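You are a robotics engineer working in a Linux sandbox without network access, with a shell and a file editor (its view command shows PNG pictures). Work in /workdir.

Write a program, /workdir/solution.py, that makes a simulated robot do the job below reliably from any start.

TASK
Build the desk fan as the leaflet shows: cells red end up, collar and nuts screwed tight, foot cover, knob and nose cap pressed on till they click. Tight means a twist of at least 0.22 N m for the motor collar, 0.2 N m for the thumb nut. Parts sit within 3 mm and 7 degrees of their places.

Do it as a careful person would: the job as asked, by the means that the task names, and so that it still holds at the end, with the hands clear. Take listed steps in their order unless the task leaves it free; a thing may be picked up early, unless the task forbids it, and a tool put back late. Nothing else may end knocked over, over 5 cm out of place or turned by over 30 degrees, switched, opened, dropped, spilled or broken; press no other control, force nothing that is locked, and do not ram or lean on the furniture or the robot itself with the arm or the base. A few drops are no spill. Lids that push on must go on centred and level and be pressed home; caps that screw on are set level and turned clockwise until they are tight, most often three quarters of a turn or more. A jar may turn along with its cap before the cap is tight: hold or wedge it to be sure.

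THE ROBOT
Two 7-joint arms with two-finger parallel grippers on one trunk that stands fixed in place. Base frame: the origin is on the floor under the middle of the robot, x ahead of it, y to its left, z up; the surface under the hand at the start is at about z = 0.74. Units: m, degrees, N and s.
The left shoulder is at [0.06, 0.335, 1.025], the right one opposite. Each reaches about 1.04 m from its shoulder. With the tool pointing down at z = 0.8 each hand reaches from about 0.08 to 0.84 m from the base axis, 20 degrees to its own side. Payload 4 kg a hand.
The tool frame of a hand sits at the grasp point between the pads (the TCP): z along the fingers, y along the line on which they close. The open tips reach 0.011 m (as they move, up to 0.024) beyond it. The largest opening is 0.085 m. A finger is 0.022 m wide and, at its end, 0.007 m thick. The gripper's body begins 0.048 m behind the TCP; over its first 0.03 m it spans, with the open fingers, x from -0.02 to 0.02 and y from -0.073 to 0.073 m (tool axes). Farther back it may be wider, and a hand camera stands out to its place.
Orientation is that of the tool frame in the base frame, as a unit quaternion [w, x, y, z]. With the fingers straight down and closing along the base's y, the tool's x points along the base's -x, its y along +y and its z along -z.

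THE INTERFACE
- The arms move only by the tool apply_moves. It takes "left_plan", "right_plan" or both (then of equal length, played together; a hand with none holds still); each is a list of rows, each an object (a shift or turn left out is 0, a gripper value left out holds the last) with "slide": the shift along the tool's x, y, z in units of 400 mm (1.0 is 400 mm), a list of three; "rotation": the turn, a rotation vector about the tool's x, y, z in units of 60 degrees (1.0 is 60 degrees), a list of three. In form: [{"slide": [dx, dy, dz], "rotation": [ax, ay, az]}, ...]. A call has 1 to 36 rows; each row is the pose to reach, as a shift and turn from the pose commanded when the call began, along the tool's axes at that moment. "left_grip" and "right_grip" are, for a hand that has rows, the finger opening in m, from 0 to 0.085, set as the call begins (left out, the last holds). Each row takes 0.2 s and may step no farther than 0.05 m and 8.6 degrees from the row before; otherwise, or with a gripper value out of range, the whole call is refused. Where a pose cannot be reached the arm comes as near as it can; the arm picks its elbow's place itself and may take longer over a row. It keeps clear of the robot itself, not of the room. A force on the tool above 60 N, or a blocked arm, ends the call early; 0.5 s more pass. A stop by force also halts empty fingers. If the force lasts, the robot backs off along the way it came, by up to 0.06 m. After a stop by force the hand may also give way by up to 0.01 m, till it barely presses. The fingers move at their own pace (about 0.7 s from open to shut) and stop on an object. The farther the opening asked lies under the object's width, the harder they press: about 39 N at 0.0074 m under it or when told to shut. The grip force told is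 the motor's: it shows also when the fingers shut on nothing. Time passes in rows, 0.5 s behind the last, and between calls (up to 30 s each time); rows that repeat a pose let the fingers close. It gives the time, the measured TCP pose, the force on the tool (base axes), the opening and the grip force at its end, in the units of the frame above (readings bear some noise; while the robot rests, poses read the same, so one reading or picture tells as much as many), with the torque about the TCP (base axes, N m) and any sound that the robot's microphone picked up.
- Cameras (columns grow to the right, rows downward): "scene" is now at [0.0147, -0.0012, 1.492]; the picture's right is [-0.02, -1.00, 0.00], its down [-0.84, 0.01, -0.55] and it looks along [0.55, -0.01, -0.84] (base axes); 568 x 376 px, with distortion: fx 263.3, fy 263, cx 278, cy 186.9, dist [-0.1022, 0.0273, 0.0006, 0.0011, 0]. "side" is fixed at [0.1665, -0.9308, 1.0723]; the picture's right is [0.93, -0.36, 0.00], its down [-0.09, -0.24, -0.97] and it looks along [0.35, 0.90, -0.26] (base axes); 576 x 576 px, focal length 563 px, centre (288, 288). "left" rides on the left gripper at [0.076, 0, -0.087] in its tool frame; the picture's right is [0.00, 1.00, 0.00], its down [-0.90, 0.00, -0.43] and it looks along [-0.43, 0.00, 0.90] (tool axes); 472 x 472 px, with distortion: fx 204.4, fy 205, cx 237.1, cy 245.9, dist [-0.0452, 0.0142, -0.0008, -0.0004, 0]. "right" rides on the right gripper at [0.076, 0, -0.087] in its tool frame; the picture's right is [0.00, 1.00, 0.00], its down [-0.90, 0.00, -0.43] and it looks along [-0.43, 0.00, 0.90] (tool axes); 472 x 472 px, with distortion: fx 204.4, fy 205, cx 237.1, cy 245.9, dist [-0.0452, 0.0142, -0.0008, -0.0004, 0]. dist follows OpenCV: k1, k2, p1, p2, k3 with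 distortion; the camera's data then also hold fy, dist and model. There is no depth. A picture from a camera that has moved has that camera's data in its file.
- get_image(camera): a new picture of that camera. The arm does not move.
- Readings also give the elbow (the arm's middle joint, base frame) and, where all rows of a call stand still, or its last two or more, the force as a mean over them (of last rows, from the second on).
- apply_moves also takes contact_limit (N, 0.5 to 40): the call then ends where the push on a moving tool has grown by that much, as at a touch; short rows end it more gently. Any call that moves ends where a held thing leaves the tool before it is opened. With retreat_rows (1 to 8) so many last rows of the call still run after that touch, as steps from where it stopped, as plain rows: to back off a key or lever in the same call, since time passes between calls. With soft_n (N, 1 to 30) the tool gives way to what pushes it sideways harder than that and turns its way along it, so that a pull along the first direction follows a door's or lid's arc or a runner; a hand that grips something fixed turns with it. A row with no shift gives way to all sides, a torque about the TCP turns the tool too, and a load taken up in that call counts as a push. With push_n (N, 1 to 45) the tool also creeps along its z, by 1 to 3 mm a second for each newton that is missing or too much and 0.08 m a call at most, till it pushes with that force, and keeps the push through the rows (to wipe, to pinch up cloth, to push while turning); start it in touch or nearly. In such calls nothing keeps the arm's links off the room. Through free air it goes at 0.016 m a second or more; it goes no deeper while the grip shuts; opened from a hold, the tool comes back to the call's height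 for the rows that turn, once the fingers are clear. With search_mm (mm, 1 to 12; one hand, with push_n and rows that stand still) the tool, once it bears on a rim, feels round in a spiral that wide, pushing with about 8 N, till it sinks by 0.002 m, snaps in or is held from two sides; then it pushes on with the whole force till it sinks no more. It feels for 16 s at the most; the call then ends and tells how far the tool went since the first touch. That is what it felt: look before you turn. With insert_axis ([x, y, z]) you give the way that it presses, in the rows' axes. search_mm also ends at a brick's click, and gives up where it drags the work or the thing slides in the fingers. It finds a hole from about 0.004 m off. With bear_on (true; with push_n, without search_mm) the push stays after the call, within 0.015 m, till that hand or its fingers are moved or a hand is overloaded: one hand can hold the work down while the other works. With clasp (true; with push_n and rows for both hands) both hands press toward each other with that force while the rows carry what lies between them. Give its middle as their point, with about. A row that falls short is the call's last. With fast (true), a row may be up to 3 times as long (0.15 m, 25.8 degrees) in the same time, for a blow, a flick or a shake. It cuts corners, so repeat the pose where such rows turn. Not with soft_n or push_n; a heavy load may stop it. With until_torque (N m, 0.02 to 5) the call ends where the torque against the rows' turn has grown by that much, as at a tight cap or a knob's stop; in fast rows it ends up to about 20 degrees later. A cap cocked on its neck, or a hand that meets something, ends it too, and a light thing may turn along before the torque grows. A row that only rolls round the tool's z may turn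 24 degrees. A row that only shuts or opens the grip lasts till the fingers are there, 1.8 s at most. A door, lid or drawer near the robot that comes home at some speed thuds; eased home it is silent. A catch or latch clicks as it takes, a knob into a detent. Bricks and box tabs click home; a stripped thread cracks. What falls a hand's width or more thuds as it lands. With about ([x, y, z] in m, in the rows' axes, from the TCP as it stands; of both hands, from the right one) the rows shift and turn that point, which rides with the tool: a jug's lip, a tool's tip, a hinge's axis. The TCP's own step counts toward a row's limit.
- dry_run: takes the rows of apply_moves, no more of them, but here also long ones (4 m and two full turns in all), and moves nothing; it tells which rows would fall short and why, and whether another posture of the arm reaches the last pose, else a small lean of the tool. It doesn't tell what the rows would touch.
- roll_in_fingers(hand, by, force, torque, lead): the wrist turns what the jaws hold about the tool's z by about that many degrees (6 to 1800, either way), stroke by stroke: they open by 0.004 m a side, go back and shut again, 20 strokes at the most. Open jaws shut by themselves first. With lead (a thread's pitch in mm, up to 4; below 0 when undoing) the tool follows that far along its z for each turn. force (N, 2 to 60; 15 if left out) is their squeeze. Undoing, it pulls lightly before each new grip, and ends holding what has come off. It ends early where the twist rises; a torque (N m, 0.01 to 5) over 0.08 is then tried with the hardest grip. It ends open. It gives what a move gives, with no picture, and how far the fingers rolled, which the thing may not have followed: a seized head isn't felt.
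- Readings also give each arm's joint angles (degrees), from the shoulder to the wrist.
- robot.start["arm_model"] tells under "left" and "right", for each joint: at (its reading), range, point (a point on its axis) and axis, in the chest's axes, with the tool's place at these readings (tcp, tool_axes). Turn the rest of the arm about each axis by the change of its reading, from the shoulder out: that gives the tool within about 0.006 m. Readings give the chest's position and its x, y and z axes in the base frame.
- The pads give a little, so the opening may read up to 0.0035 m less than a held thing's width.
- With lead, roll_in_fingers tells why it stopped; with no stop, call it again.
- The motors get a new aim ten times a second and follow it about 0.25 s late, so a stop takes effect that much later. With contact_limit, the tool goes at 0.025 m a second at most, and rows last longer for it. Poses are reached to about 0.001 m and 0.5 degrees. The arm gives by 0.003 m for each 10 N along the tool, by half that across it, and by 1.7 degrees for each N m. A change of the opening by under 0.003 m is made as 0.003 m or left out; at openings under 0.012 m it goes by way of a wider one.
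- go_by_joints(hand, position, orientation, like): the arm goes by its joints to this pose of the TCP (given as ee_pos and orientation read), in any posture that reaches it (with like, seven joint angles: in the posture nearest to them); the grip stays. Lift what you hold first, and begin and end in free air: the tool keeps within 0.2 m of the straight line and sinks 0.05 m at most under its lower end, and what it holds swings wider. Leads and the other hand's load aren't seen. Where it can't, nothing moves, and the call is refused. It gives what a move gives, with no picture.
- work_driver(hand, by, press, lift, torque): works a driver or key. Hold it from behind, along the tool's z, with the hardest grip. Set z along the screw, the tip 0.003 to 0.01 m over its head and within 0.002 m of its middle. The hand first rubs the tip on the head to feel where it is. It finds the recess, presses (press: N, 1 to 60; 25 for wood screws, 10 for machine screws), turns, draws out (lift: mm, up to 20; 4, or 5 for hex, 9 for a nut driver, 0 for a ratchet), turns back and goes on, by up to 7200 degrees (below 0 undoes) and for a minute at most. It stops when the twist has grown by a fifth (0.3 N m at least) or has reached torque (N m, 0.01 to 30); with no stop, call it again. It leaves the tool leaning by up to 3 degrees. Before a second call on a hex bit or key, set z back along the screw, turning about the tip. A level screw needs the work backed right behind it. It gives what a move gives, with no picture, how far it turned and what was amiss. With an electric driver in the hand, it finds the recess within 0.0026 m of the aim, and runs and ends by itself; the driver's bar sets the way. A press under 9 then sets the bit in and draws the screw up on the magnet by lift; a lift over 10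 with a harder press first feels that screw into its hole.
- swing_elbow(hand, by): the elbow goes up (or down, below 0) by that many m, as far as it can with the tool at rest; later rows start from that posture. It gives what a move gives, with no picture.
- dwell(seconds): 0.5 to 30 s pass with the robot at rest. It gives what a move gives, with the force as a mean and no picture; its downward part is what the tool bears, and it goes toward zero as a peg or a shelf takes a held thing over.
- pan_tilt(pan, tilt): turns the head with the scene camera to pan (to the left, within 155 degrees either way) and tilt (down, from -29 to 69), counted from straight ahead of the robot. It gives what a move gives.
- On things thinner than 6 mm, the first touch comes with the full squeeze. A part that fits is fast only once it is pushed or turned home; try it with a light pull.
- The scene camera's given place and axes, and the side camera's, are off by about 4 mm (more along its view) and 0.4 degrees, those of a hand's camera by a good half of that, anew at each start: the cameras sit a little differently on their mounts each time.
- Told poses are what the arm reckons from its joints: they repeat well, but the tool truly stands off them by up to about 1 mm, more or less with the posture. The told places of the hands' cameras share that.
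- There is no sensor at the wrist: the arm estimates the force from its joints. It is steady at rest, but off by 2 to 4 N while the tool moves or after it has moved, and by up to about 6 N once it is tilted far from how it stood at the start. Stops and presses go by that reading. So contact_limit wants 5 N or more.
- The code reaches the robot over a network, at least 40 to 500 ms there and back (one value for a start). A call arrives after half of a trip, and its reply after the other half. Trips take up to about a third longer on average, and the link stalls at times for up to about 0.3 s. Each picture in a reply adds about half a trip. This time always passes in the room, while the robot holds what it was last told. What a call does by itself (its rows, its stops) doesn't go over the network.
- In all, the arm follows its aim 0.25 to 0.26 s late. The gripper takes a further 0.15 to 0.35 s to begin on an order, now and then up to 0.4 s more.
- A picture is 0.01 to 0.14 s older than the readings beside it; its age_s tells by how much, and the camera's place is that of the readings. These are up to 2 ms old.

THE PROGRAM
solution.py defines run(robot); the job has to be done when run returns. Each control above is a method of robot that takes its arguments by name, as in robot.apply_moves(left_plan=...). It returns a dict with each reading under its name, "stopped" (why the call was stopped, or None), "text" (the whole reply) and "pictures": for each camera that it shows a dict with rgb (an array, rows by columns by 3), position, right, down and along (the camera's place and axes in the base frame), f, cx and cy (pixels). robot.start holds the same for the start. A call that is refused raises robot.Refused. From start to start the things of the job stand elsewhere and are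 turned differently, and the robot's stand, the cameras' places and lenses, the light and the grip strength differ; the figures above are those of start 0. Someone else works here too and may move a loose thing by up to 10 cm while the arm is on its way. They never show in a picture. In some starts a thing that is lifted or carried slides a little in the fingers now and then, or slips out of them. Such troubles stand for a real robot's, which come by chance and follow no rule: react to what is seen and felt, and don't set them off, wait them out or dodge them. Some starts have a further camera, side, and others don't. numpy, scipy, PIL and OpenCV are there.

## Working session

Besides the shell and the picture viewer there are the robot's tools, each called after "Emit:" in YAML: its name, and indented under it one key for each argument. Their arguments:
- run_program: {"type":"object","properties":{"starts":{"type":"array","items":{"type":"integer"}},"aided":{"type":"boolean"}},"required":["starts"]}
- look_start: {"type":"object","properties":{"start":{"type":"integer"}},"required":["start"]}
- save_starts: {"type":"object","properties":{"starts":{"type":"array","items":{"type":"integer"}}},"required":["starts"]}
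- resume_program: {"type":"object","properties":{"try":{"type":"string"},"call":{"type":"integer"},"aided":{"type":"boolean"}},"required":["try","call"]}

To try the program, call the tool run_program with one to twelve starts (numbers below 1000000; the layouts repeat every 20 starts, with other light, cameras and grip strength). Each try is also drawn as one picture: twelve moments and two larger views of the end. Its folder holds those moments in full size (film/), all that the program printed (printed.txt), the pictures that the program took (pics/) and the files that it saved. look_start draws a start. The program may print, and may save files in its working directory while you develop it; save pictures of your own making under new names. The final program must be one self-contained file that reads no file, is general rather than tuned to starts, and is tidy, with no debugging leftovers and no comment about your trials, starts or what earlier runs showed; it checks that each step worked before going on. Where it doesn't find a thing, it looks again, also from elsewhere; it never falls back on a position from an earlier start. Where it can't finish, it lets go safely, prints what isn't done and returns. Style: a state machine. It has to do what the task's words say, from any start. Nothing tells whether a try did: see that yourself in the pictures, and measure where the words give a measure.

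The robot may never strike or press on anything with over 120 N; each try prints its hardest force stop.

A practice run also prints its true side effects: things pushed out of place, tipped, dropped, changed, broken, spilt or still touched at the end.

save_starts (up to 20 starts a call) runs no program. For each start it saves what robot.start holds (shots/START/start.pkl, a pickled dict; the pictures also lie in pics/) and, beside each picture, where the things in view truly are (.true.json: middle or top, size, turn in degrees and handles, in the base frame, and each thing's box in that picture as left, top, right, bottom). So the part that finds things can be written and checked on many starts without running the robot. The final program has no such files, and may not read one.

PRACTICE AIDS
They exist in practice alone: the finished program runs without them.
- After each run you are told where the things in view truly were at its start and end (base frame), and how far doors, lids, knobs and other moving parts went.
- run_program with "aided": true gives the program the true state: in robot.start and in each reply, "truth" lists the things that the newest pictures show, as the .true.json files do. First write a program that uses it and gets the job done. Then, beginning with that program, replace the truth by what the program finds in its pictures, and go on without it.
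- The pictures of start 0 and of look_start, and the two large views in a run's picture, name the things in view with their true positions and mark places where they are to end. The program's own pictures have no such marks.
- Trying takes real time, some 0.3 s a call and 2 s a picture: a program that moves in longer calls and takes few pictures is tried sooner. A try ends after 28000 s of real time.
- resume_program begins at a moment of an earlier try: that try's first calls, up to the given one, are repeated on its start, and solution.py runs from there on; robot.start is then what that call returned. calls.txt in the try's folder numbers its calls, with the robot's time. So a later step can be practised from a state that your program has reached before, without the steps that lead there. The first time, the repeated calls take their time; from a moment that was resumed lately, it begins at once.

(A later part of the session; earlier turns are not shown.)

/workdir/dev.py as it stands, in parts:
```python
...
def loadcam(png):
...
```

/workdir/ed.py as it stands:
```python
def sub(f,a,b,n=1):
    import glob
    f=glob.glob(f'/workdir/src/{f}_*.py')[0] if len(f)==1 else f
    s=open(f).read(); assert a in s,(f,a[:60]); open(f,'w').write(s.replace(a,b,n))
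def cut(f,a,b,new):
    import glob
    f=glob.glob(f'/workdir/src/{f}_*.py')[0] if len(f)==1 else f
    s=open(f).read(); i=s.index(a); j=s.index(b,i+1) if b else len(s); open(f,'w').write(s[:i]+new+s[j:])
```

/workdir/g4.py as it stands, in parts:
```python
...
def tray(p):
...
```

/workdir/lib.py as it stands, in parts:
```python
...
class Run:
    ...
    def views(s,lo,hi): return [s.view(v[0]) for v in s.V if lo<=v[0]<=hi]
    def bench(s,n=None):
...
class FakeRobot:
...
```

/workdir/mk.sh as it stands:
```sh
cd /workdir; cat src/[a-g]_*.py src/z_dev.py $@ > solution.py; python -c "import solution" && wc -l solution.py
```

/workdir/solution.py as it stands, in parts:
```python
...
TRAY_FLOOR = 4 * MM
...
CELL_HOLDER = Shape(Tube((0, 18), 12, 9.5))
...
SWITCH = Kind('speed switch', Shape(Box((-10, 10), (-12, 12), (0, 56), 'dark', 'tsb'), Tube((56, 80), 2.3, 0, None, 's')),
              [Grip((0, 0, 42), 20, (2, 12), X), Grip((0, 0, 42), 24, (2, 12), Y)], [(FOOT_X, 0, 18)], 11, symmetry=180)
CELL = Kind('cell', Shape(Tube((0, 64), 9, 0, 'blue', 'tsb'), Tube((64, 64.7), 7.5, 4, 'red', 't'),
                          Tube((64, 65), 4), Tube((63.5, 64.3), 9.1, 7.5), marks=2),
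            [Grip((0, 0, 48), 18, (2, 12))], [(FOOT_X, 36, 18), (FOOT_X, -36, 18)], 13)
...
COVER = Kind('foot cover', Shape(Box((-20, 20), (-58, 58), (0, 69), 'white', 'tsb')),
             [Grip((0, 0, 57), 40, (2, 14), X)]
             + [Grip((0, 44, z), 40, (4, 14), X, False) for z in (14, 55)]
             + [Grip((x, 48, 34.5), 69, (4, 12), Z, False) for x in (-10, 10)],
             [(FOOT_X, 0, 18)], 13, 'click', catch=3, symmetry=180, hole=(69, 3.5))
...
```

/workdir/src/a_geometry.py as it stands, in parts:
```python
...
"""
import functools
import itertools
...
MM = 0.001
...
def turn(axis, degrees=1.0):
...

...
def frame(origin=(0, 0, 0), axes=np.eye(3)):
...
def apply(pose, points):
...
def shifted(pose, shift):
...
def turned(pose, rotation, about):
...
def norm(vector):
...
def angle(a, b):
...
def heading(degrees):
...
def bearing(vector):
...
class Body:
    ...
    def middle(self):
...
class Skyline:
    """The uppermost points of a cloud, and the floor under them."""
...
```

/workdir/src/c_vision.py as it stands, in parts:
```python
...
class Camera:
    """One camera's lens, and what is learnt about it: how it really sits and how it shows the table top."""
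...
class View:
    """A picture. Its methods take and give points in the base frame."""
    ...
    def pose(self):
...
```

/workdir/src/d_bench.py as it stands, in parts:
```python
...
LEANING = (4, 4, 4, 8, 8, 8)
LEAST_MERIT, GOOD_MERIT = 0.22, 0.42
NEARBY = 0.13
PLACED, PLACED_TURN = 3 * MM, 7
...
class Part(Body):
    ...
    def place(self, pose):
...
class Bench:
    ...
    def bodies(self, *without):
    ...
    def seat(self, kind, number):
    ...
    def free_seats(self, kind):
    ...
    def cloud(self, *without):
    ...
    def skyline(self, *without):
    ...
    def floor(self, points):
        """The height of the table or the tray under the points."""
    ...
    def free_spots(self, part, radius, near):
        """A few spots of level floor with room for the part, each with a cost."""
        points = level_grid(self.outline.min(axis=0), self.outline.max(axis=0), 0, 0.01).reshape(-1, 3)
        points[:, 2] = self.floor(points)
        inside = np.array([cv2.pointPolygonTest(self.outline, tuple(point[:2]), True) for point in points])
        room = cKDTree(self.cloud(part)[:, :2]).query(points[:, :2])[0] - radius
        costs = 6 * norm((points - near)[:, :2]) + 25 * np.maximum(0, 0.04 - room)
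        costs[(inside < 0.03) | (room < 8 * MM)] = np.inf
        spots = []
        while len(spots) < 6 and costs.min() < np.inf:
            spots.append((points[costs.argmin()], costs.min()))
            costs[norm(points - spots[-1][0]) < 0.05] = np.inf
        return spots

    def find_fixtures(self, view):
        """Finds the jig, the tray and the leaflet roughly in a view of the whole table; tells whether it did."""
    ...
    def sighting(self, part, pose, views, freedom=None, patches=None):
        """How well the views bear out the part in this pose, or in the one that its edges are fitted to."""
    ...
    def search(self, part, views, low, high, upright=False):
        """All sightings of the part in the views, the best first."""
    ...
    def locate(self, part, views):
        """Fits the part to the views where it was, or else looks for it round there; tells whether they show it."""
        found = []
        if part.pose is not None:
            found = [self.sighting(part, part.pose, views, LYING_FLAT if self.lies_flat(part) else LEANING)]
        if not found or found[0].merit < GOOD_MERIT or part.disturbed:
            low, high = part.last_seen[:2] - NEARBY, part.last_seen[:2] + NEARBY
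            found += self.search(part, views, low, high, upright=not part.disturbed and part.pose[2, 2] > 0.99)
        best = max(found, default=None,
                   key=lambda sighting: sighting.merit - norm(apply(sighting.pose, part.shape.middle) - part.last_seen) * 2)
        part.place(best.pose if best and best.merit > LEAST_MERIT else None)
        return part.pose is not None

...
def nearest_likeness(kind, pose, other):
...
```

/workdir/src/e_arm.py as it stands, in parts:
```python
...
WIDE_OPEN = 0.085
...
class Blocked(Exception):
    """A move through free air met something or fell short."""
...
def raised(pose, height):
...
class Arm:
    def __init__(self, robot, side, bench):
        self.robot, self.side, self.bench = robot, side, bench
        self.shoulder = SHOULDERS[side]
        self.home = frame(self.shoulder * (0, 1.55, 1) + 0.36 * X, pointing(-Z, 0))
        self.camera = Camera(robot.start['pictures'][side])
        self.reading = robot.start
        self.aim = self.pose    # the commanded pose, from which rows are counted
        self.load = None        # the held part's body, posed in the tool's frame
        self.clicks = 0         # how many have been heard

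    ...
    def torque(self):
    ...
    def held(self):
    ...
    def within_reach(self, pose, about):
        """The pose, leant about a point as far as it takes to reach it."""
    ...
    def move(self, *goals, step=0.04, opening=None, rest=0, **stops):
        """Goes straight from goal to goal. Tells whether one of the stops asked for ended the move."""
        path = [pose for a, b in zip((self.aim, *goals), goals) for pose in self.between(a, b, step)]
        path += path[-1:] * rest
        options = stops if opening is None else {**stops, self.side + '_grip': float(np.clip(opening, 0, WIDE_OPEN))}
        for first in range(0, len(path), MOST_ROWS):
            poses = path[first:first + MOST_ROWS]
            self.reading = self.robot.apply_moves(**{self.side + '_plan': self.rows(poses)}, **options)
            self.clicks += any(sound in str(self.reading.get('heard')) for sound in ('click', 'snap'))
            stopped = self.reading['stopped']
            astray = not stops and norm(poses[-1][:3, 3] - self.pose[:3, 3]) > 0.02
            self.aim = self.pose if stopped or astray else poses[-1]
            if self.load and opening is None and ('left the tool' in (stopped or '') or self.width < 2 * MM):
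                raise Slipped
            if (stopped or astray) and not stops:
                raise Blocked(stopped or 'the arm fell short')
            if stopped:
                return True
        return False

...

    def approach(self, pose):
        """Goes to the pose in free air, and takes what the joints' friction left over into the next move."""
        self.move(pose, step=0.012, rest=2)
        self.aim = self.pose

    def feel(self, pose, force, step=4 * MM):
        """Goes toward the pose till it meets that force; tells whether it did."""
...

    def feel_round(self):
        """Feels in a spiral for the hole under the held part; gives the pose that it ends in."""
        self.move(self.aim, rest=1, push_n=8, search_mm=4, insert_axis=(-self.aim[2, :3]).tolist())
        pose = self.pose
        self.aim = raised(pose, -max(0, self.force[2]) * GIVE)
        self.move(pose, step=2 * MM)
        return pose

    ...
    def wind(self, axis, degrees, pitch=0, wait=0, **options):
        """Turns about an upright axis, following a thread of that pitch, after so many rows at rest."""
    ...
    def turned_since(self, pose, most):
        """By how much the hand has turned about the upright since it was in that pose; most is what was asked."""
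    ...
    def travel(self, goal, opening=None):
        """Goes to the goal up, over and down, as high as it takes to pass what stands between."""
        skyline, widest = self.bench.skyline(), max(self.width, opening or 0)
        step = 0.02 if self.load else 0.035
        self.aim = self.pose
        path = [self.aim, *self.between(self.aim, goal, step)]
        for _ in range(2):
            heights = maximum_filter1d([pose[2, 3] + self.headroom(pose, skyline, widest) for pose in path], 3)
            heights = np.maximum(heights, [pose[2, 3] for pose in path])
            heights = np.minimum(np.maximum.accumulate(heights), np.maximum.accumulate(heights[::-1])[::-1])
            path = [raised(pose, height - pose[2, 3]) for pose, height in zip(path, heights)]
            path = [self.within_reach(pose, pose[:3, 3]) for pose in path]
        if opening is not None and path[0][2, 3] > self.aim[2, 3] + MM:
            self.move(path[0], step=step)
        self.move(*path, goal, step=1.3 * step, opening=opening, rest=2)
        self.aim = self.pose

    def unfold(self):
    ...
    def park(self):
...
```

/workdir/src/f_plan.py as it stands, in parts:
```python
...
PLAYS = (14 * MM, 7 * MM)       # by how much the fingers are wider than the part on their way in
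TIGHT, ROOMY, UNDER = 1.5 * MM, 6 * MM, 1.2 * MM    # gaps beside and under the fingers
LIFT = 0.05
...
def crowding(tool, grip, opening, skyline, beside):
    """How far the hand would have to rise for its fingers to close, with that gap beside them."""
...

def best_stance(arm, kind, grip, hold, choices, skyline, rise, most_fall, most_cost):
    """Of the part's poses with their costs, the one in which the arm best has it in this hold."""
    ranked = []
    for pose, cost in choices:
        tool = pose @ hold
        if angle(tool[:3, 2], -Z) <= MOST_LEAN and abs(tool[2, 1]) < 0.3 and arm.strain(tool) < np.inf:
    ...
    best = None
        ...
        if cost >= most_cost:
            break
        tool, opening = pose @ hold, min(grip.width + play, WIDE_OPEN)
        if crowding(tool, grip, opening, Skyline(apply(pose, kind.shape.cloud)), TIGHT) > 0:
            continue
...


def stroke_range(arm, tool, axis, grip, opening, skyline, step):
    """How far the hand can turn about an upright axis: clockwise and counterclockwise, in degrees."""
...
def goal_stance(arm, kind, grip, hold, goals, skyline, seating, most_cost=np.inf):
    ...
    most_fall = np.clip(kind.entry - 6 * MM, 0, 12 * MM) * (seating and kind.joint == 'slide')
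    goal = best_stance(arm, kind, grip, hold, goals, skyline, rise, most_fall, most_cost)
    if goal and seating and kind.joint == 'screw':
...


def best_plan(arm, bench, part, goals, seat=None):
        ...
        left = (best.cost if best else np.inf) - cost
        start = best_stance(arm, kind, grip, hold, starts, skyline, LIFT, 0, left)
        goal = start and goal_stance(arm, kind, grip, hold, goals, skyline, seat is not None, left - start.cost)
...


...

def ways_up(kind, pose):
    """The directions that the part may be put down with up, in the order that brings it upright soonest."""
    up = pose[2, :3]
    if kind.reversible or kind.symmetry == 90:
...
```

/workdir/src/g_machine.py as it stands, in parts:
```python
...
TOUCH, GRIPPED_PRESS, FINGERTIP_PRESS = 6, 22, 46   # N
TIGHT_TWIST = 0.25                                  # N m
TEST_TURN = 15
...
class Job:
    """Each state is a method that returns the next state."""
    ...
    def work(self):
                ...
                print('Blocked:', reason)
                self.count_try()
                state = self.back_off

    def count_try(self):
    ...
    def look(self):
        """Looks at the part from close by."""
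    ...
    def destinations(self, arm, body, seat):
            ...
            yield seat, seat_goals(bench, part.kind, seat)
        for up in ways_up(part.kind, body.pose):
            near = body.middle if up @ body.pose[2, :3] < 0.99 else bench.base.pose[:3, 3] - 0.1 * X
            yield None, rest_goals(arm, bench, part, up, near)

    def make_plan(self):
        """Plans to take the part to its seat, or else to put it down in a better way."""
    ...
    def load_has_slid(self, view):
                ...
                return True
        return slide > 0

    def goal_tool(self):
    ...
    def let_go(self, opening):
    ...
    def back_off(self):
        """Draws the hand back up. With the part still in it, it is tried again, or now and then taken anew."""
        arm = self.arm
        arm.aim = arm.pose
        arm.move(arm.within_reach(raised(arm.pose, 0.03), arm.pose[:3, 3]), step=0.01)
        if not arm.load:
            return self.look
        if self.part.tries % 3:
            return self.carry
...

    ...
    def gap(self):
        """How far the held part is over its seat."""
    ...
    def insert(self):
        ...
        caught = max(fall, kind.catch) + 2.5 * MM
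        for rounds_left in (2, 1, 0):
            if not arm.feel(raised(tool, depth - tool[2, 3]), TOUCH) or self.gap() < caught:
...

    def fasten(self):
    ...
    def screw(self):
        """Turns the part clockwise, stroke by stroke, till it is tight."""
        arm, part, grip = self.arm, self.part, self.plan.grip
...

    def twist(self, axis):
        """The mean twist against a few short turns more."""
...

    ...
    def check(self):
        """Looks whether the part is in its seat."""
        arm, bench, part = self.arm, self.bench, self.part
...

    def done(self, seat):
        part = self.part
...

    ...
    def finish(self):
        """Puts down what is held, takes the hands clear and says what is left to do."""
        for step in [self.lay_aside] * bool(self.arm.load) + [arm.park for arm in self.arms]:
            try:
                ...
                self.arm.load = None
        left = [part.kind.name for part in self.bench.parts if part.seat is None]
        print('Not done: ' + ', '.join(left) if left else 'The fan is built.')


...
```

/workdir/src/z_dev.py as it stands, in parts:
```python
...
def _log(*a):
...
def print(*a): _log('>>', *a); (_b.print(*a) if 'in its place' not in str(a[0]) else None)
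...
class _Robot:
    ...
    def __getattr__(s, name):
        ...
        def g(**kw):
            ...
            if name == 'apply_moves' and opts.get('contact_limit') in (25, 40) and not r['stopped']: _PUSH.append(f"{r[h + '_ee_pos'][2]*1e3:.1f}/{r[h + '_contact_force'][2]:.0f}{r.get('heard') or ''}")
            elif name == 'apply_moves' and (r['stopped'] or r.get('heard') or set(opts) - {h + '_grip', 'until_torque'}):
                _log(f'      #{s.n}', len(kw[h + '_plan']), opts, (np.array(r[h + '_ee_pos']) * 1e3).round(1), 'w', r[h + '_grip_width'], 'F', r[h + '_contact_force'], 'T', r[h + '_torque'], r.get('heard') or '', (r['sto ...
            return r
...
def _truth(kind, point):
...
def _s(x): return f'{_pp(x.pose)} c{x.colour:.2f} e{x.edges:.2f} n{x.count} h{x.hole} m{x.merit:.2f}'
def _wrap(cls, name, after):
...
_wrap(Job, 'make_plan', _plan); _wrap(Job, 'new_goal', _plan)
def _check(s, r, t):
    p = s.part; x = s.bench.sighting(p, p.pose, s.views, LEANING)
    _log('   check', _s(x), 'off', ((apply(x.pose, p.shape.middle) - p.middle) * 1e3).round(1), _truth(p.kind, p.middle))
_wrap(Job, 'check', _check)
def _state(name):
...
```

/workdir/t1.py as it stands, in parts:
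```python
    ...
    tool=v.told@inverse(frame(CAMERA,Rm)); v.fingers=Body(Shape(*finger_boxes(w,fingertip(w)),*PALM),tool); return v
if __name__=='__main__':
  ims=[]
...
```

```bash
cd /workdir; python - <<'E'
from ed import *
# locate
cut('d',"        if not found or found[0].merit < GOOD_MERIT or part.disturbed:","        best = max(found, default=None,",'''        any_way_up = part.disturbed or part.pose[2, 2] < 0.99 or found[0].hole < 0
        if part.disturbed or found[0].merit < GOOD_MERIT or found[0].hole < 0:
            found += self.search(part, views, part.last_seen[:2] - NEARBY, part.last_seen[:2] + NEARBY, not any_way_up)
''')
# free spots
sub('d','''        costs = 6 * norm((points - near)[:, :2])''','''        for other in set(self.bodies(part)) & set(self.parts):
            room[norm((points - other.middle)[:, :2]) < 0.7 * other.shape.radius] = 0
        costs = 6 * norm((points - near)[:, :2])''')
# arm
sub('e','''            self.aim = self.pose if stopped or astray else poses[-1]
''','''            self.aim = self.pose if stopped else poses[-1]
''')
sub('e','''    def approach(self, pose):
        """Goes to the pose in free air, and takes what the joints' friction left over into the next move."""
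        self.move(pose, step=0.012, rest=2)
        self.aim = self.pose
''','''    def settle(self):
        """Takes the little that the joints' friction left over into the next move."""
        if norm(self.force) > 15:
            raise Blocked('the hand leans on something')
        if norm(self.pose[:3, 3] - self.aim[:3, 3]) < 3 * MM:
            self.aim = self.pose

    def approach(self, pose):
        self.move(pose, step=0.012, rest=2)
        self.settle()
''')
sub('e','''        self.aim = self.pose
        path = [self.aim, *self.between''','''        path = [self.aim, *self.between''')
sub('e','''opening=opening, rest=2)
        self.aim = self.pose
''','''opening=opening, rest=2)
        self.settle()
''')
sub('g','''        arm.aim = arm.pose
        arm.move(arm.within_reach(raised(arm.pose, 0.03)''','''        arm.move(arm.within_reach(raised(arm.pose, 0.03)''')
E
grep -n "part.pose is None\|pose = None\|, None\b" src/[dg]_*.py | cut -c1-170
```

```text
src/d_bench.py:77:        return None, None
src/d_bench.py:247:        missing = [part for part in self.parts if part.kind is kind and part.pose is None]
src/d_bench.py:294:    best, gap = (-np.inf, None), 4 * MM
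src/g_machine.py:22:        self.arm, self.part, self.plan = self.arms[0], None, None
src/g_machine.py:101:        self.part = min((part for part in waiting if part.kind is waiting[0].kind), key=lambda part: part.pose is None)
src/g_machine.py:189:        arm.load, part.pose = Body(part.shape, shifted(pose, -apply(pose, plan.grip.centre) * Y)), None
src/g_machine.py:279:        part.pose, part.disturbed, arm.load = None, True, None
src/g_machine.py:349:                load, arm.load = arm.load, None
```

```bash
cd /workdir; cat > /tmp/diag.py <<'E'
def run(robot):
    def show(r): _b.print(r['left_ee_pos'], r['left_orientation'], r['left_contact_force'], r['stopped'], '|', [x for x in r['text'].split('\n') if ':' not in x[:22] and 'allow' not in x])
    r=robot.apply_moves(left_plan=[{'slide':[-0.1*k,0,0]} for k in range(1,14)]); show(r)
    r=robot.apply_moves(left_plan=[{'slide':[0,0,0]}]*2); show(r)
    r=robot.apply_moves(left_plan=[{'slide':[0.1,0,0]}]*3); show(r)
    r=robot.apply_moves(left_plan=[{'slide':[0.1*k,0,0]} for k in (1,2,3,4,5,5,5)]); show(r)
    _b.print(robot.start['left_ee_pos'])
E
sh mk.sh /tmp/diag.py
```

```text
1920 solution.py
```

Emit:
run_program:
  starts: [0]
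  aided: true

```text
start 0: the program ran to its end; ended at 7 s after 4 calls; force stops 0; side effects: none; picture: runs/020_start0/film.png
truly, at the start (base frame, m): desk fan motor middle [0.561, -0.266, 0.772], turned -100.0 degrees; blue cell middle [0.609, -0.409, 0.776], turned -93.0 degrees; blue cell middle [0.6, -0.476, 0.776], turned -101.0 degrees; speed switch middle [0.619, -0.344, 0.784], turned -99.0 degrees; white fan rotor middle [0.402, 0.105, 0.75], turned -71.0 degrees; fan drum middle [0.608, 0.118, 0.768], turned -87.0 degrees; front guard middle [0.422, 0.285, 0.747], turned -93.0 degrees; orange bush middle [0.488, -0.257, 0.748], turned -96.0 degrees; orange bush middle [0.481, -0.32, 0.748], turned -95.0 degrees; orange bush middle [0.471, -0.387, 0.748], turned -99.0 degrees; orange bush middle [0.458, -0.457, 0.748], turned -99.0 degrees; motor collar middle [0.629, -0.273, 0.751], turned -99.0 degrees; foot cover middle [0.632, 0.317, 0.76], turned -42.0 degrees; speed knob middle [0.54, -0.397, 0.751], turned -104.0 degrees; nose cap middle [0.551, -0.335, 0.75], turned -93.0 degrees; thumb nut middle [0.421, -0.247, 0.75], turned -93.0 degrees
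truly, at the end (base frame, m): desk fan motor middle [0.561, -0.266, 0.772], turned -100.0 degrees; blue cell middle [0.609, -0.409, 0.776], turned -93.0 degrees; blue cell middle [0.6, -0.476, 0.776], turned -101.0 degrees; speed switch middle [0.619, -0.344, 0.784], turned -99.0 degrees; white fan rotor middle [0.402, 0.105, 0.75], turned -71.0 degrees; fan drum middle [0.608, 0.118, 0.768], turned -87.0 degrees; front guard middle [0.422, 0.285, 0.747], turned -93.0 degrees; orange bush middle [0.488, -0.257, 0.748], turned -96.0 degrees; orange bush middle [0.481, -0.32, 0.748], turned -95.0 degrees; orange bush middle [0.471, -0.387, 0.748], turned -99.0 degrees; orange bush middle [0.458, -0.457, 0.748], turned -99.0 degrees; motor collar middle [0.629, -0.273, 0.751], turned -99.0 degrees; foot cover middle [0.632, 0.317, 0.76], turned -42.0 degrees; speed knob middle [0.54, -0.397, 0.751], turned -104.0 degrees; nose cap middle [0.551, -0.335, 0.75], turned -93.0 degrees; thumb nut middle [0.421, -0.247, 0.75], turned -93.0 degrees
[0.6692, 0.1194, 1.0695] [0.001, -0.001, 1.0, -0.001] [0.6, -0.2, 0.8] None | ['left hand out of reach, approached as far as the arm can: row 6 (row 6: joint 4, 6 at its end (1 is at the shoulder); short by 0.015 m and 0.0 degrees)']
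[0.6694, 0.1195, 1.07] [0.002, -0.001, 1.0, -0.001] [0.5, -0.3, 0.9] None | []
[0.6291, 0.1192, 1.07] [0.001, -0.001, 1.0, -0.001] [1.4, -1.1, 0.5] None | []
[0.4289, 0.1186, 1.0688] [0.002, -0.001, 1.0, 0.0] [-0.4, 0.0, 0.2] None | []
[0.4443, 0.1189, 1.0693]
```

```bash
cd /workdir; grep -h '^RELEASE' runs/01[47]_start*/log.txt | sed -E 's/RELEASE (.*) #.* gap (.*)/\1:\2/' | sort | awk -F: '{a[$1]=a[$1]" "$2} END{for(k in a) print k":"a[k]}'; cat > t5.py <<'E'
exec(open('lib.py').read())
out={}
for run in ('014_start0','017_start2','017_start3','017_start7','017_start10'):
    r=Run(run)
    for i,(name,n,st) in enumerate(r.S):
        if name!='check': continue
        b=r.bench(n+1) if i<len(r.S)-1 else r.bench()
        part=b.parts[st['part']]
        vs=r.views(n,n+8)[:2]
        if part.pose is None: continue
        ss_=[b.sighting(part,raised(part.pose,h*MM),vs,LEANING) for h in (0,3,6)]
        s=max(ss_,key=lambda s:s.merit); off=(apply(s.pose,part.shape.middle)-part.middle)*1e3
        out.setdefault(part.kind.name,[]).append(f'{s.merit:.2f}/{norm(off[:2]):.1f}/{off[2]:.1f}')
for k,v in out.items(): print(k,*v)
E
python t5.py
```

```text
rotor: -0.1 -0.1 -0.4 -0.5 -0.7
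motor collar: 1.4 2.0 2.3 2.5 2.7 2.8 3.2
speed knob: -0.7
nose cap: -0.0
drum: -0.4 0.1 0.2 0.5 0.5
cell: -0.1 -0.2 -0.5 -0.6 -0.6 -0.7 -0.8 -0.8 -1.3 0.0 0.2 0.4 1.3 1.3
motor: 2.8 3.0 3.2 3.2 3.4 3.5 3.6
foot cover: 1.3
bush: -0.1 -0.2 -0.2 -0.6 -0.7 -0.8 -1.0 -1.0 -1.2 -1.2 -1.5 -1.9 0.1 0.2 0.2 0.3 0.6 0.7 0.9 1.0
thumb nut: -0.0 -0.0 -0.1 -0.2 -0.2 -0.2 -0.3 -0.9 -0.9 -1.4 -3.4 0.1 0.3 0.4 0.6 0.8 1.0 1.7 3.7 5.0
speed switch: -0.3 -0.4 -0.6 -1.0 0.2 0.3 0.4
front guard: -0.2 -0.4 -0.6 -0.7 -1.4
motor 0.27/0.9/-1.5 0.30/1.3/-2.6 0.24/0.9/-2.4 0.26/0.4/1.7 0.27/0.3/-0.5
motor collar 0.34/1.1/-0.3 0.33/1.1/0.1 0.33/0.4/-0.1 0.43/0.7/-0.3 0.35/0.1/-0.3
speed switch 0.21/1.2/-1.1 0.25/0.8/0.3 0.24/0.9/-0.3 0.27/0.8/-1.2 0.22/0.2/-0.4
cell 0.32/1.4/-1.9 0.31/1.7/-0.5 0.34/1.2/-0.9 0.24/1.3/-0.4 0.36/2.2/-1.5 0.33/1.9/-1.0 0.39/0.9/-1.3 0.34/2.3/0.6 0.33/0.4/-1.5 0.32/2.4/-0.3
foot cover 0.77/1.0/0.3 0.82/0.6/0.1 0.77/1.6/-1.1 0.78/2.1/-1.2 0.76/1.4/-0.6
speed knob 0.63/0.4/-0.0 0.65/0.3/-0.6 0.66/0.4/-0.3 0.59/0.6/-0.0 0.62/0.5/0.2
rotor 0.43/1.7/-0.0 0.51/0.5/-0.4 0.52/0.6/-0.2 0.50/1.0/-1.5 0.47/0.4/-0.5
nose cap 0.64/0.2/1.0 0.80/1.1/0.1 0.66/1.0/0.4 0.82/0.5/-0.4 0.78/0.4/1.0
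drum 0.57/1.0/-0.2 0.55/0.8/-0.3 0.59/0.6/-0.3 0.54/0.8/-0.9 0.56/1.3/-0.6
front guard 0.65/0.8/-0.0 0.65/0.4/-0.7 0.62/0.3/-0.8 0.66/0.6/-0.4 0.57/0.4/-0.8
bush 0.44/0.5/1.8 0.41/0.2/1.1 0.37/2.5/0.6 0.45/0.3/0.9 0.54/0.0/-0.0 0.46/1.5/1.0 0.44/0.8/1.0 0.47/0.4/0.4 0.46/0.2/0.7 0.34/2.5/-0.1 0.41/0.6/1.2 0.40/0.1/1.9 0.43/0.4/1.7 0.46/0.9/1.8 0.42/0.3/1.7 0.44/0.3/0.9 0.44/0.6/0.3 0.45/0.7/-0.1 0.44/0.5/1.1 0.40/0.3/1.9
thumb nut 0.31/0.8/0.7 0.37/1.0/0.2 0.36/0.8/0.3 0.32/0.9/-0.3 0.36/1.2/1.5 0.37/1.4/1.4 0.37/0.8/1.0 0.35/0.4/-0.0 0.34/0.3/5.2 0.36/2.3/0.1 0.36/0.7/-0.0 0.27/0.4/-0.2 0.40/1.5/0.5 0.44/1.0/1.0 0.43/2.0/0.3 0.39/0.7/0.4 0.35/0.6/-0.3 0.38/0.7/-0.5 0.37/0.4/0.3 0.29/0.6/1.1
```

```bash
cd /workdir; python - <<'E'
from ed import *
cut('d',"        any_way_up = ","        best = max(found, default=None,",'''        any_way_up = part.disturbed or not found or found[0].hole < 0
        if any_way_up or found[0].merit < GOOD_MERIT:
            low, high = part.last_seen[:2] - NEARBY, part.last_seen[:2] + NEARBY
            found += self.search(part, views, low, high, upright=not any_way_up and part.pose[2, 2] > 0.99)
''')
cut('e',"            stopped = self.reading['stopped']","            if stopped:\n",'''            stopped, short = self.reading['stopped'], 'out of reach' in self.reading['text']
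            self.aim = self.pose if stopped or short else poses[-1]
            if self.load and opening is None and ('left the tool' in (stopped or '') or self.width < 2 * MM):
                raise Slipped
            if stopped and not stops or short and norm(poses[-1][:3, 3] - self.pose[:3, 3]) > 4 * MM:
                raise Blocked(stopped or 'the arm fell short')
''')
sub('e','''        if norm(self.pose[:3, 3] - self.aim[:3, 3]) < 3 * MM:
            self.aim = self.pose
''','''        self.aim = self.pose
''')
sub('e','''    def feel_round(self):
        """Feels in a spiral for the hole under the held part; gives the pose that it ends in."""
        self.move(self.aim, rest=1, push_n=8,''','''    def feel_round(self, force):
        """Feels in a spiral for the hole under the held part and pushes it in; gives the pose that it ends in."""
        self.move(self.aim, rest=1, push_n=force,''')
# planner
sub('f','''def best_stance(arm, kind, grip, hold, choices, skyline, rise, most_fall, most_cost):
    """Of the part's poses with their costs, the one in which the arm best has it in this hold."""''','''def best_stance(arm, grip, hold, choices, skyline, rise, most_fall, most_cost, shape=None):
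    """Of the part's poses with their costs, the one in which the arm best has it in this hold.

    If the part's shape is given, the hand has to come down over that too.
    """''')
sub('f',"if crowding(tool, grip, opening, Skyline(apply(pose, kind.shape.cloud)), TIGHT) > 0:","if shape and crowding(tool, grip, opening, Skyline(apply(pose, shape.cloud)), TIGHT) > 0:")
sub('f',"goal = best_stance(arm, kind, grip,","goal = best_stance(arm, grip,")
sub('f',"start = best_stance(arm, kind, grip, hold, starts, skyline, LIFT, 0, left)","start = best_stance(arm, grip, hold, starts, skyline, LIFT, 0, left, kind.shape)")
cut('f',"\n\ndef ways_up",None,"")
sub('g','''        for up in ways_up(part.kind, body.pose):
''','''        for up in [Z] if body.pose[2, 2] > 0.7 else [Z, Y, -Y, X, -X]:
''')
cut('g',"        for rounds_left in (2, 1, 0):","        self.count_try()\n        return self.back_off",'''        for force in (TOUCH + 2, GRIPPED_PRESS - 2, None):
            if not arm.feel(raised(tool, depth - tool[2, 3]), TOUCH) or self.gap() < caught:
                return self.fasten()
            if force:
                tool = arm.feel_round(force)
''')
cut('g','''        """Turns the part clockwise''',"    def twist(self",'''        """Turns the part clockwise, stroke by stroke, till it has been felt to be tight twice running."""
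        arm, kind, grip = self.arm, self.part.kind, self.plan.grip
        axis, opening = arm.held.pose[:3, 3], grip.width + PLAYS[-1]
        lowest = raised(arm.aim, -self.gap())
        clockwise, back = stroke_range(arm, lowest, axis, grip, opening, self.bench.skyline(), 4)
        end, at, total, tight = clockwise + TEST_TURN, 0, 0, 0
        while tight < 2 and total < 360 * (kind.catch + 4 * MM) / kind.pitch:
            if at < end + TEST_TURN:
                arm.wind(axis, back - at, wait=4, opening=opening)
                arm.grip(0)
                at = back
            before, stroke = arm.aim, -TEST_TURN if tight else end - at
            stopped = arm.wind(axis, stroke, kind.pitch * (self.gap() > 0), until_torque=0.5)
            done = arm.turned_since(before, stroke)
            if tight or stopped or arm.torque[2] > TIGHT_TWIST / 2:
                tight, done = (tight + 1) * (self.twist(axis) > TIGHT_TWIST), done - TEST_TURN
            at, total = at + done, total - done
        self.part.fast = tight == 2
        return self.release

''')
sub('g',"TIGHT_TWIST = 0.25 ","TIGHT_TWIST = 0.28 ")
cut('g','''        """Looks whether the part is in its seat."""''',"    def done(self",'''        """Looks whether the part is in its seat, and has not stuck on the way down."""
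        arm, bench, part = self.arm, self.bench, self.part
        part.place(nearest_likeness(part.kind, bench.seat(part.kind, self.plan.seat), part.pose))
        self.views = [arm.look(part.middle, 0.12 + 0.6 * part.shape.radius, *stand) for stand in ((10, 0), (40, 30))]
        best = max((bench.sighting(part, raised(part.pose, height * MM), self.views, LEANING) for height in (0, 3, 6)),
                   key=lambda sighting: sighting.merit)
        offset = apply(best.pose, part.shape.middle) - part.middle
        if best.merit < 0.12 or norm(offset[:2]) > PLACED + MM or offset[2] > PLACED:
            part.place(best.pose)
            part.disturbed = True
        elif part.fast or part.kind.joint == 'slide':
            return self.done(self.plan.seat)
        return self.look

''')
sub('g','''        return slide > 0
''','''        return slide > 2.5 * MM
''')
cut('g','''        """Draws the hand back up.''',"        if not arm.load:\n            return self.look",'''        """Draws the hand back up. With the part still in it, it is tried again, or now and then taken anew."""
        arm, kind = self.arm, self.part.kind
        if arm.load and self.plan.seat is not None and kind.catch \\
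                and norm(arm.held.pose[:3, 3] - self.bench.seat(kind, self.plan.seat)[:3, 3]) < kind.catch + MM:
            self.let_go(self.plan.goal.opening)
        arm.move(arm.within_reach(raised(arm.pose, 0.03), arm.pose[:3, 3]), step=0.01)
''')
cut('g',"        for step in [self.lay_aside]","        left = [",'''        for step in (self.lay_aside, self.lay_aside, lambda: self.let_go(WIDE_OPEN)):
            if self.arm.load:
                with contextlib.suppress(Slipped, Blocked, self.robot.Refused):
                    step()
        for arm in self.arms * 2:
            with contextlib.suppress(Blocked, self.robot.Refused):
                arm.park()
''')
sub('a',"import functools","import contextlib\nimport functools")
sub('z',"(r['stopped'] or r.get('heard') or set(opts)","(r['stopped'] or r.get('heard') or 'out of reach' in r['text'] or set(opts)")
sub('z',"if 'search_mm' in opts and ':' not in x[:22]","if ('search_mm' in opts and 'since' in x) or 'out of reach' in x")
cut('z',"def _check(s, r, t):","_wrap(Job, 'check'",'''def _check(s, r, t):
    p = s.part; x = max((s.bench.sighting(p, raised(p.pose, h * MM), s.views, LEANING) for h in (0, 3, 6)), key=lambda x: x.merit)
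    _log('   check', r.__name__, _s(x), 'off', ((apply(x.pose, p.shape.middle) - p.middle) * 1e3).round(1), _truth(p.kind, p.middle))
''')
E
cat > t6.py <<'E'
# offline planner chains from truth layouts
exec(open('lib.py').read())
import builtins
from multiprocessing import Pool
R0=Run('017_start2')
NAMES={'motor':'desk fan motor','cell':'blue cell','rotor':'white fan rotor','drum':'fan drum','bush':'orange bush'}
def layout(s):
    f=f'shots/{s}/pics/000_scene.png'; p=dev.loadcam(f); job=Job(FakeRobot(R0)); b=job.bench; b.find_fixtures(View(Camera(p),p))
    T={}
    for g in glob.glob(f'shots/{s}/pics/*.true.json'):
        d=json.load(open(g)); d=d if isinstance(d,list) else d.get('things',d)
        for t in d: T[(t['name'],tuple(np.round(t['centre'],2)))]=t
    for part in b.parts:
        k=[k for k in T if k[0]==NAMES.get(part.kind.name,part.kind.name)]
        if not k: continue
        t=T.pop(k[0]); c=np.array(t['centre']); ax=turn(Z,t['yaw']+(90 if part.kind in(COVER,SWITCH) else 0))
        if part.kind is COVER: ax=turn(Z,t['yaw']+90)@turn(Y,90)
        pose=frame(c-ax@part.shape.middle,ax); cl=apply(pose,part.shape.cloud); part.place(raised(pose,(b.floor(cl)-cl[:,2]).max()))
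        if part.kind is CELL: b.fixtures.append(Body(CELL_HOLDER,part.pose))
    for part in b.parts:
        if part.pose is None: part.place(b.tray.pose@frame((-.1,-.1+.065*(b.parts.index(part)%4),TRAY_FLOOR)))
    b.outline=cv2.convexHull(b.cloud(*b.fixtures)[:, :2].astype(np.float32))[:, 0]
    return job
def advance(job,index):
    b=job.bench
    for p in b.parts[:index]: p.seat=b.free_seats(p.kind)[0]; p.place(b.seat(p.kind,p.seat))
    job.part=b.parts[index]
def chain(job,most=7):
    part=job.part; out=[]; t=time.time()
    for k in range(most):
        part.tries+=1; r=job.make_plan()
        if r.__name__!='pick': return False,out+['none'],time.time()-t
        p=job.plan; up=p.goal.pose[2,:3]
        out.append(f"{p.arm.side[0]}{'S' if p.seat is not None else 'XYZ'[abs(up).argmax()]}{angle((p.start.pose@p.hold)[:3,2],-Z):.0f}/{angle((p.goal.pose@p.hold)[:3,2],-Z):.0f}")
        if p.seat is not None: return True,out,time.time()-t
        part.place(p.goal.pose)
    return False,out,time.time()-t
def print(*a): pass
def shove(job,part,rng,most=0.1,spin=0):
    b=job.bench; cloud=cKDTree(b.cloud(part)[:,:2])
    for _ in range(100):
        pose=shifted(turned(part.pose,turn(Z,rng.uniform(-spin,spin)),part.middle),rng.uniform(0.04,most)*heading(rng.uniform(0,360)))
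        if cloud.query(apply(pose,part.shape.cloud)[:,:2])[0].min()>0.004: part.place(pose); return
def one(a):
    s,seed=a; job=layout(s); advance(job,5); rng=np.random.default_rng(seed*100+s)
    if seed: shove(job,job.part,rng,spin=180)
    at=f'{job.part.middle[:2]} {bearing(job.part.pose[:3,1]):.0f}'
    ok,out,t=chain(job); return f"{s} {seed} {at} {'ok' if ok else 'FAIL'} {' '.join(out)} {t:.0f}s"
if __name__=='__main__':
    with Pool(2) as P:
        for r in P.imap(one,[(s,seed) for seed in map(int,sys.argv[1:]) for s in range(20)]): builtins.print(r,flush=True)
E
OMP_NUM_THREADS=1 python t6.py 0
```

```text
0 0 [0.63 0.32] 138 ok lY45/45 lS53/37 4s
1 0 [0.77 0.33] 34 ok lY45/45 lS53/37 3s
2 0 [0.56 0.27] 87 ok lY45/45 lS60/30 4s
3 0 [0.68 0.35] 12 ok lY45/45 lS53/37 2s
4 0 [0.77 0.3 ] -70 ok lY45/45 lS53/37 3s
5 0 [0.66 0.34] 33 ok lX0/0 lY45/45 lS53/37 9s
6 0 [0.77 0.28] -91 ok lX0/0 lY45/45 lS53/37 8s
7 0 [0.76 0.25] -168 ok lY45/45 lS53/37 2s
8 0 [0.72 0.26] 170 ok lY45/45 lS53/37 2s
9 0 [0.71 0.18] 132 ok lY45/45 lS53/37 3s
10 0 [0.9  0.25] 8 ok lY45/45 lS53/37 1s
11 0 [0.88 0.37] 48 ok lY37/53 lS60/30 2s
12 0 [0.67 0.16] 26 ok lY37/53 lS53/37 3s
13 0 [0.74 0.18] 180 ok lY45/45 lS53/37 2s
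14 0 [0.88 0.23] -154 ok lY37/53 lS53/37 2s
15 0 [0.75 0.35] -119 ok lX15/15 lY30/60 lS53/37 8s
16 0 [0.74 0.16] 18 ok lX0/0 lY45/45 lS53/37 7s
17 0 [0.75 0.35] 105 ok lY45/45 lS53/37 4s
18 0 [0.62 0.2 ] 67 ok lY45/45 lS53/37 5s
19 0 [0.77 0.29] 55 ok lY37/53 lS53/37 3s
```

```bash
cd /workdir; sh mk.sh; (OMP_NUM_THREADS=1 python t6.py 1 2 3 > /tmp/mc1.txt 2>&1 &)
```

```text
1914 solution.py
```

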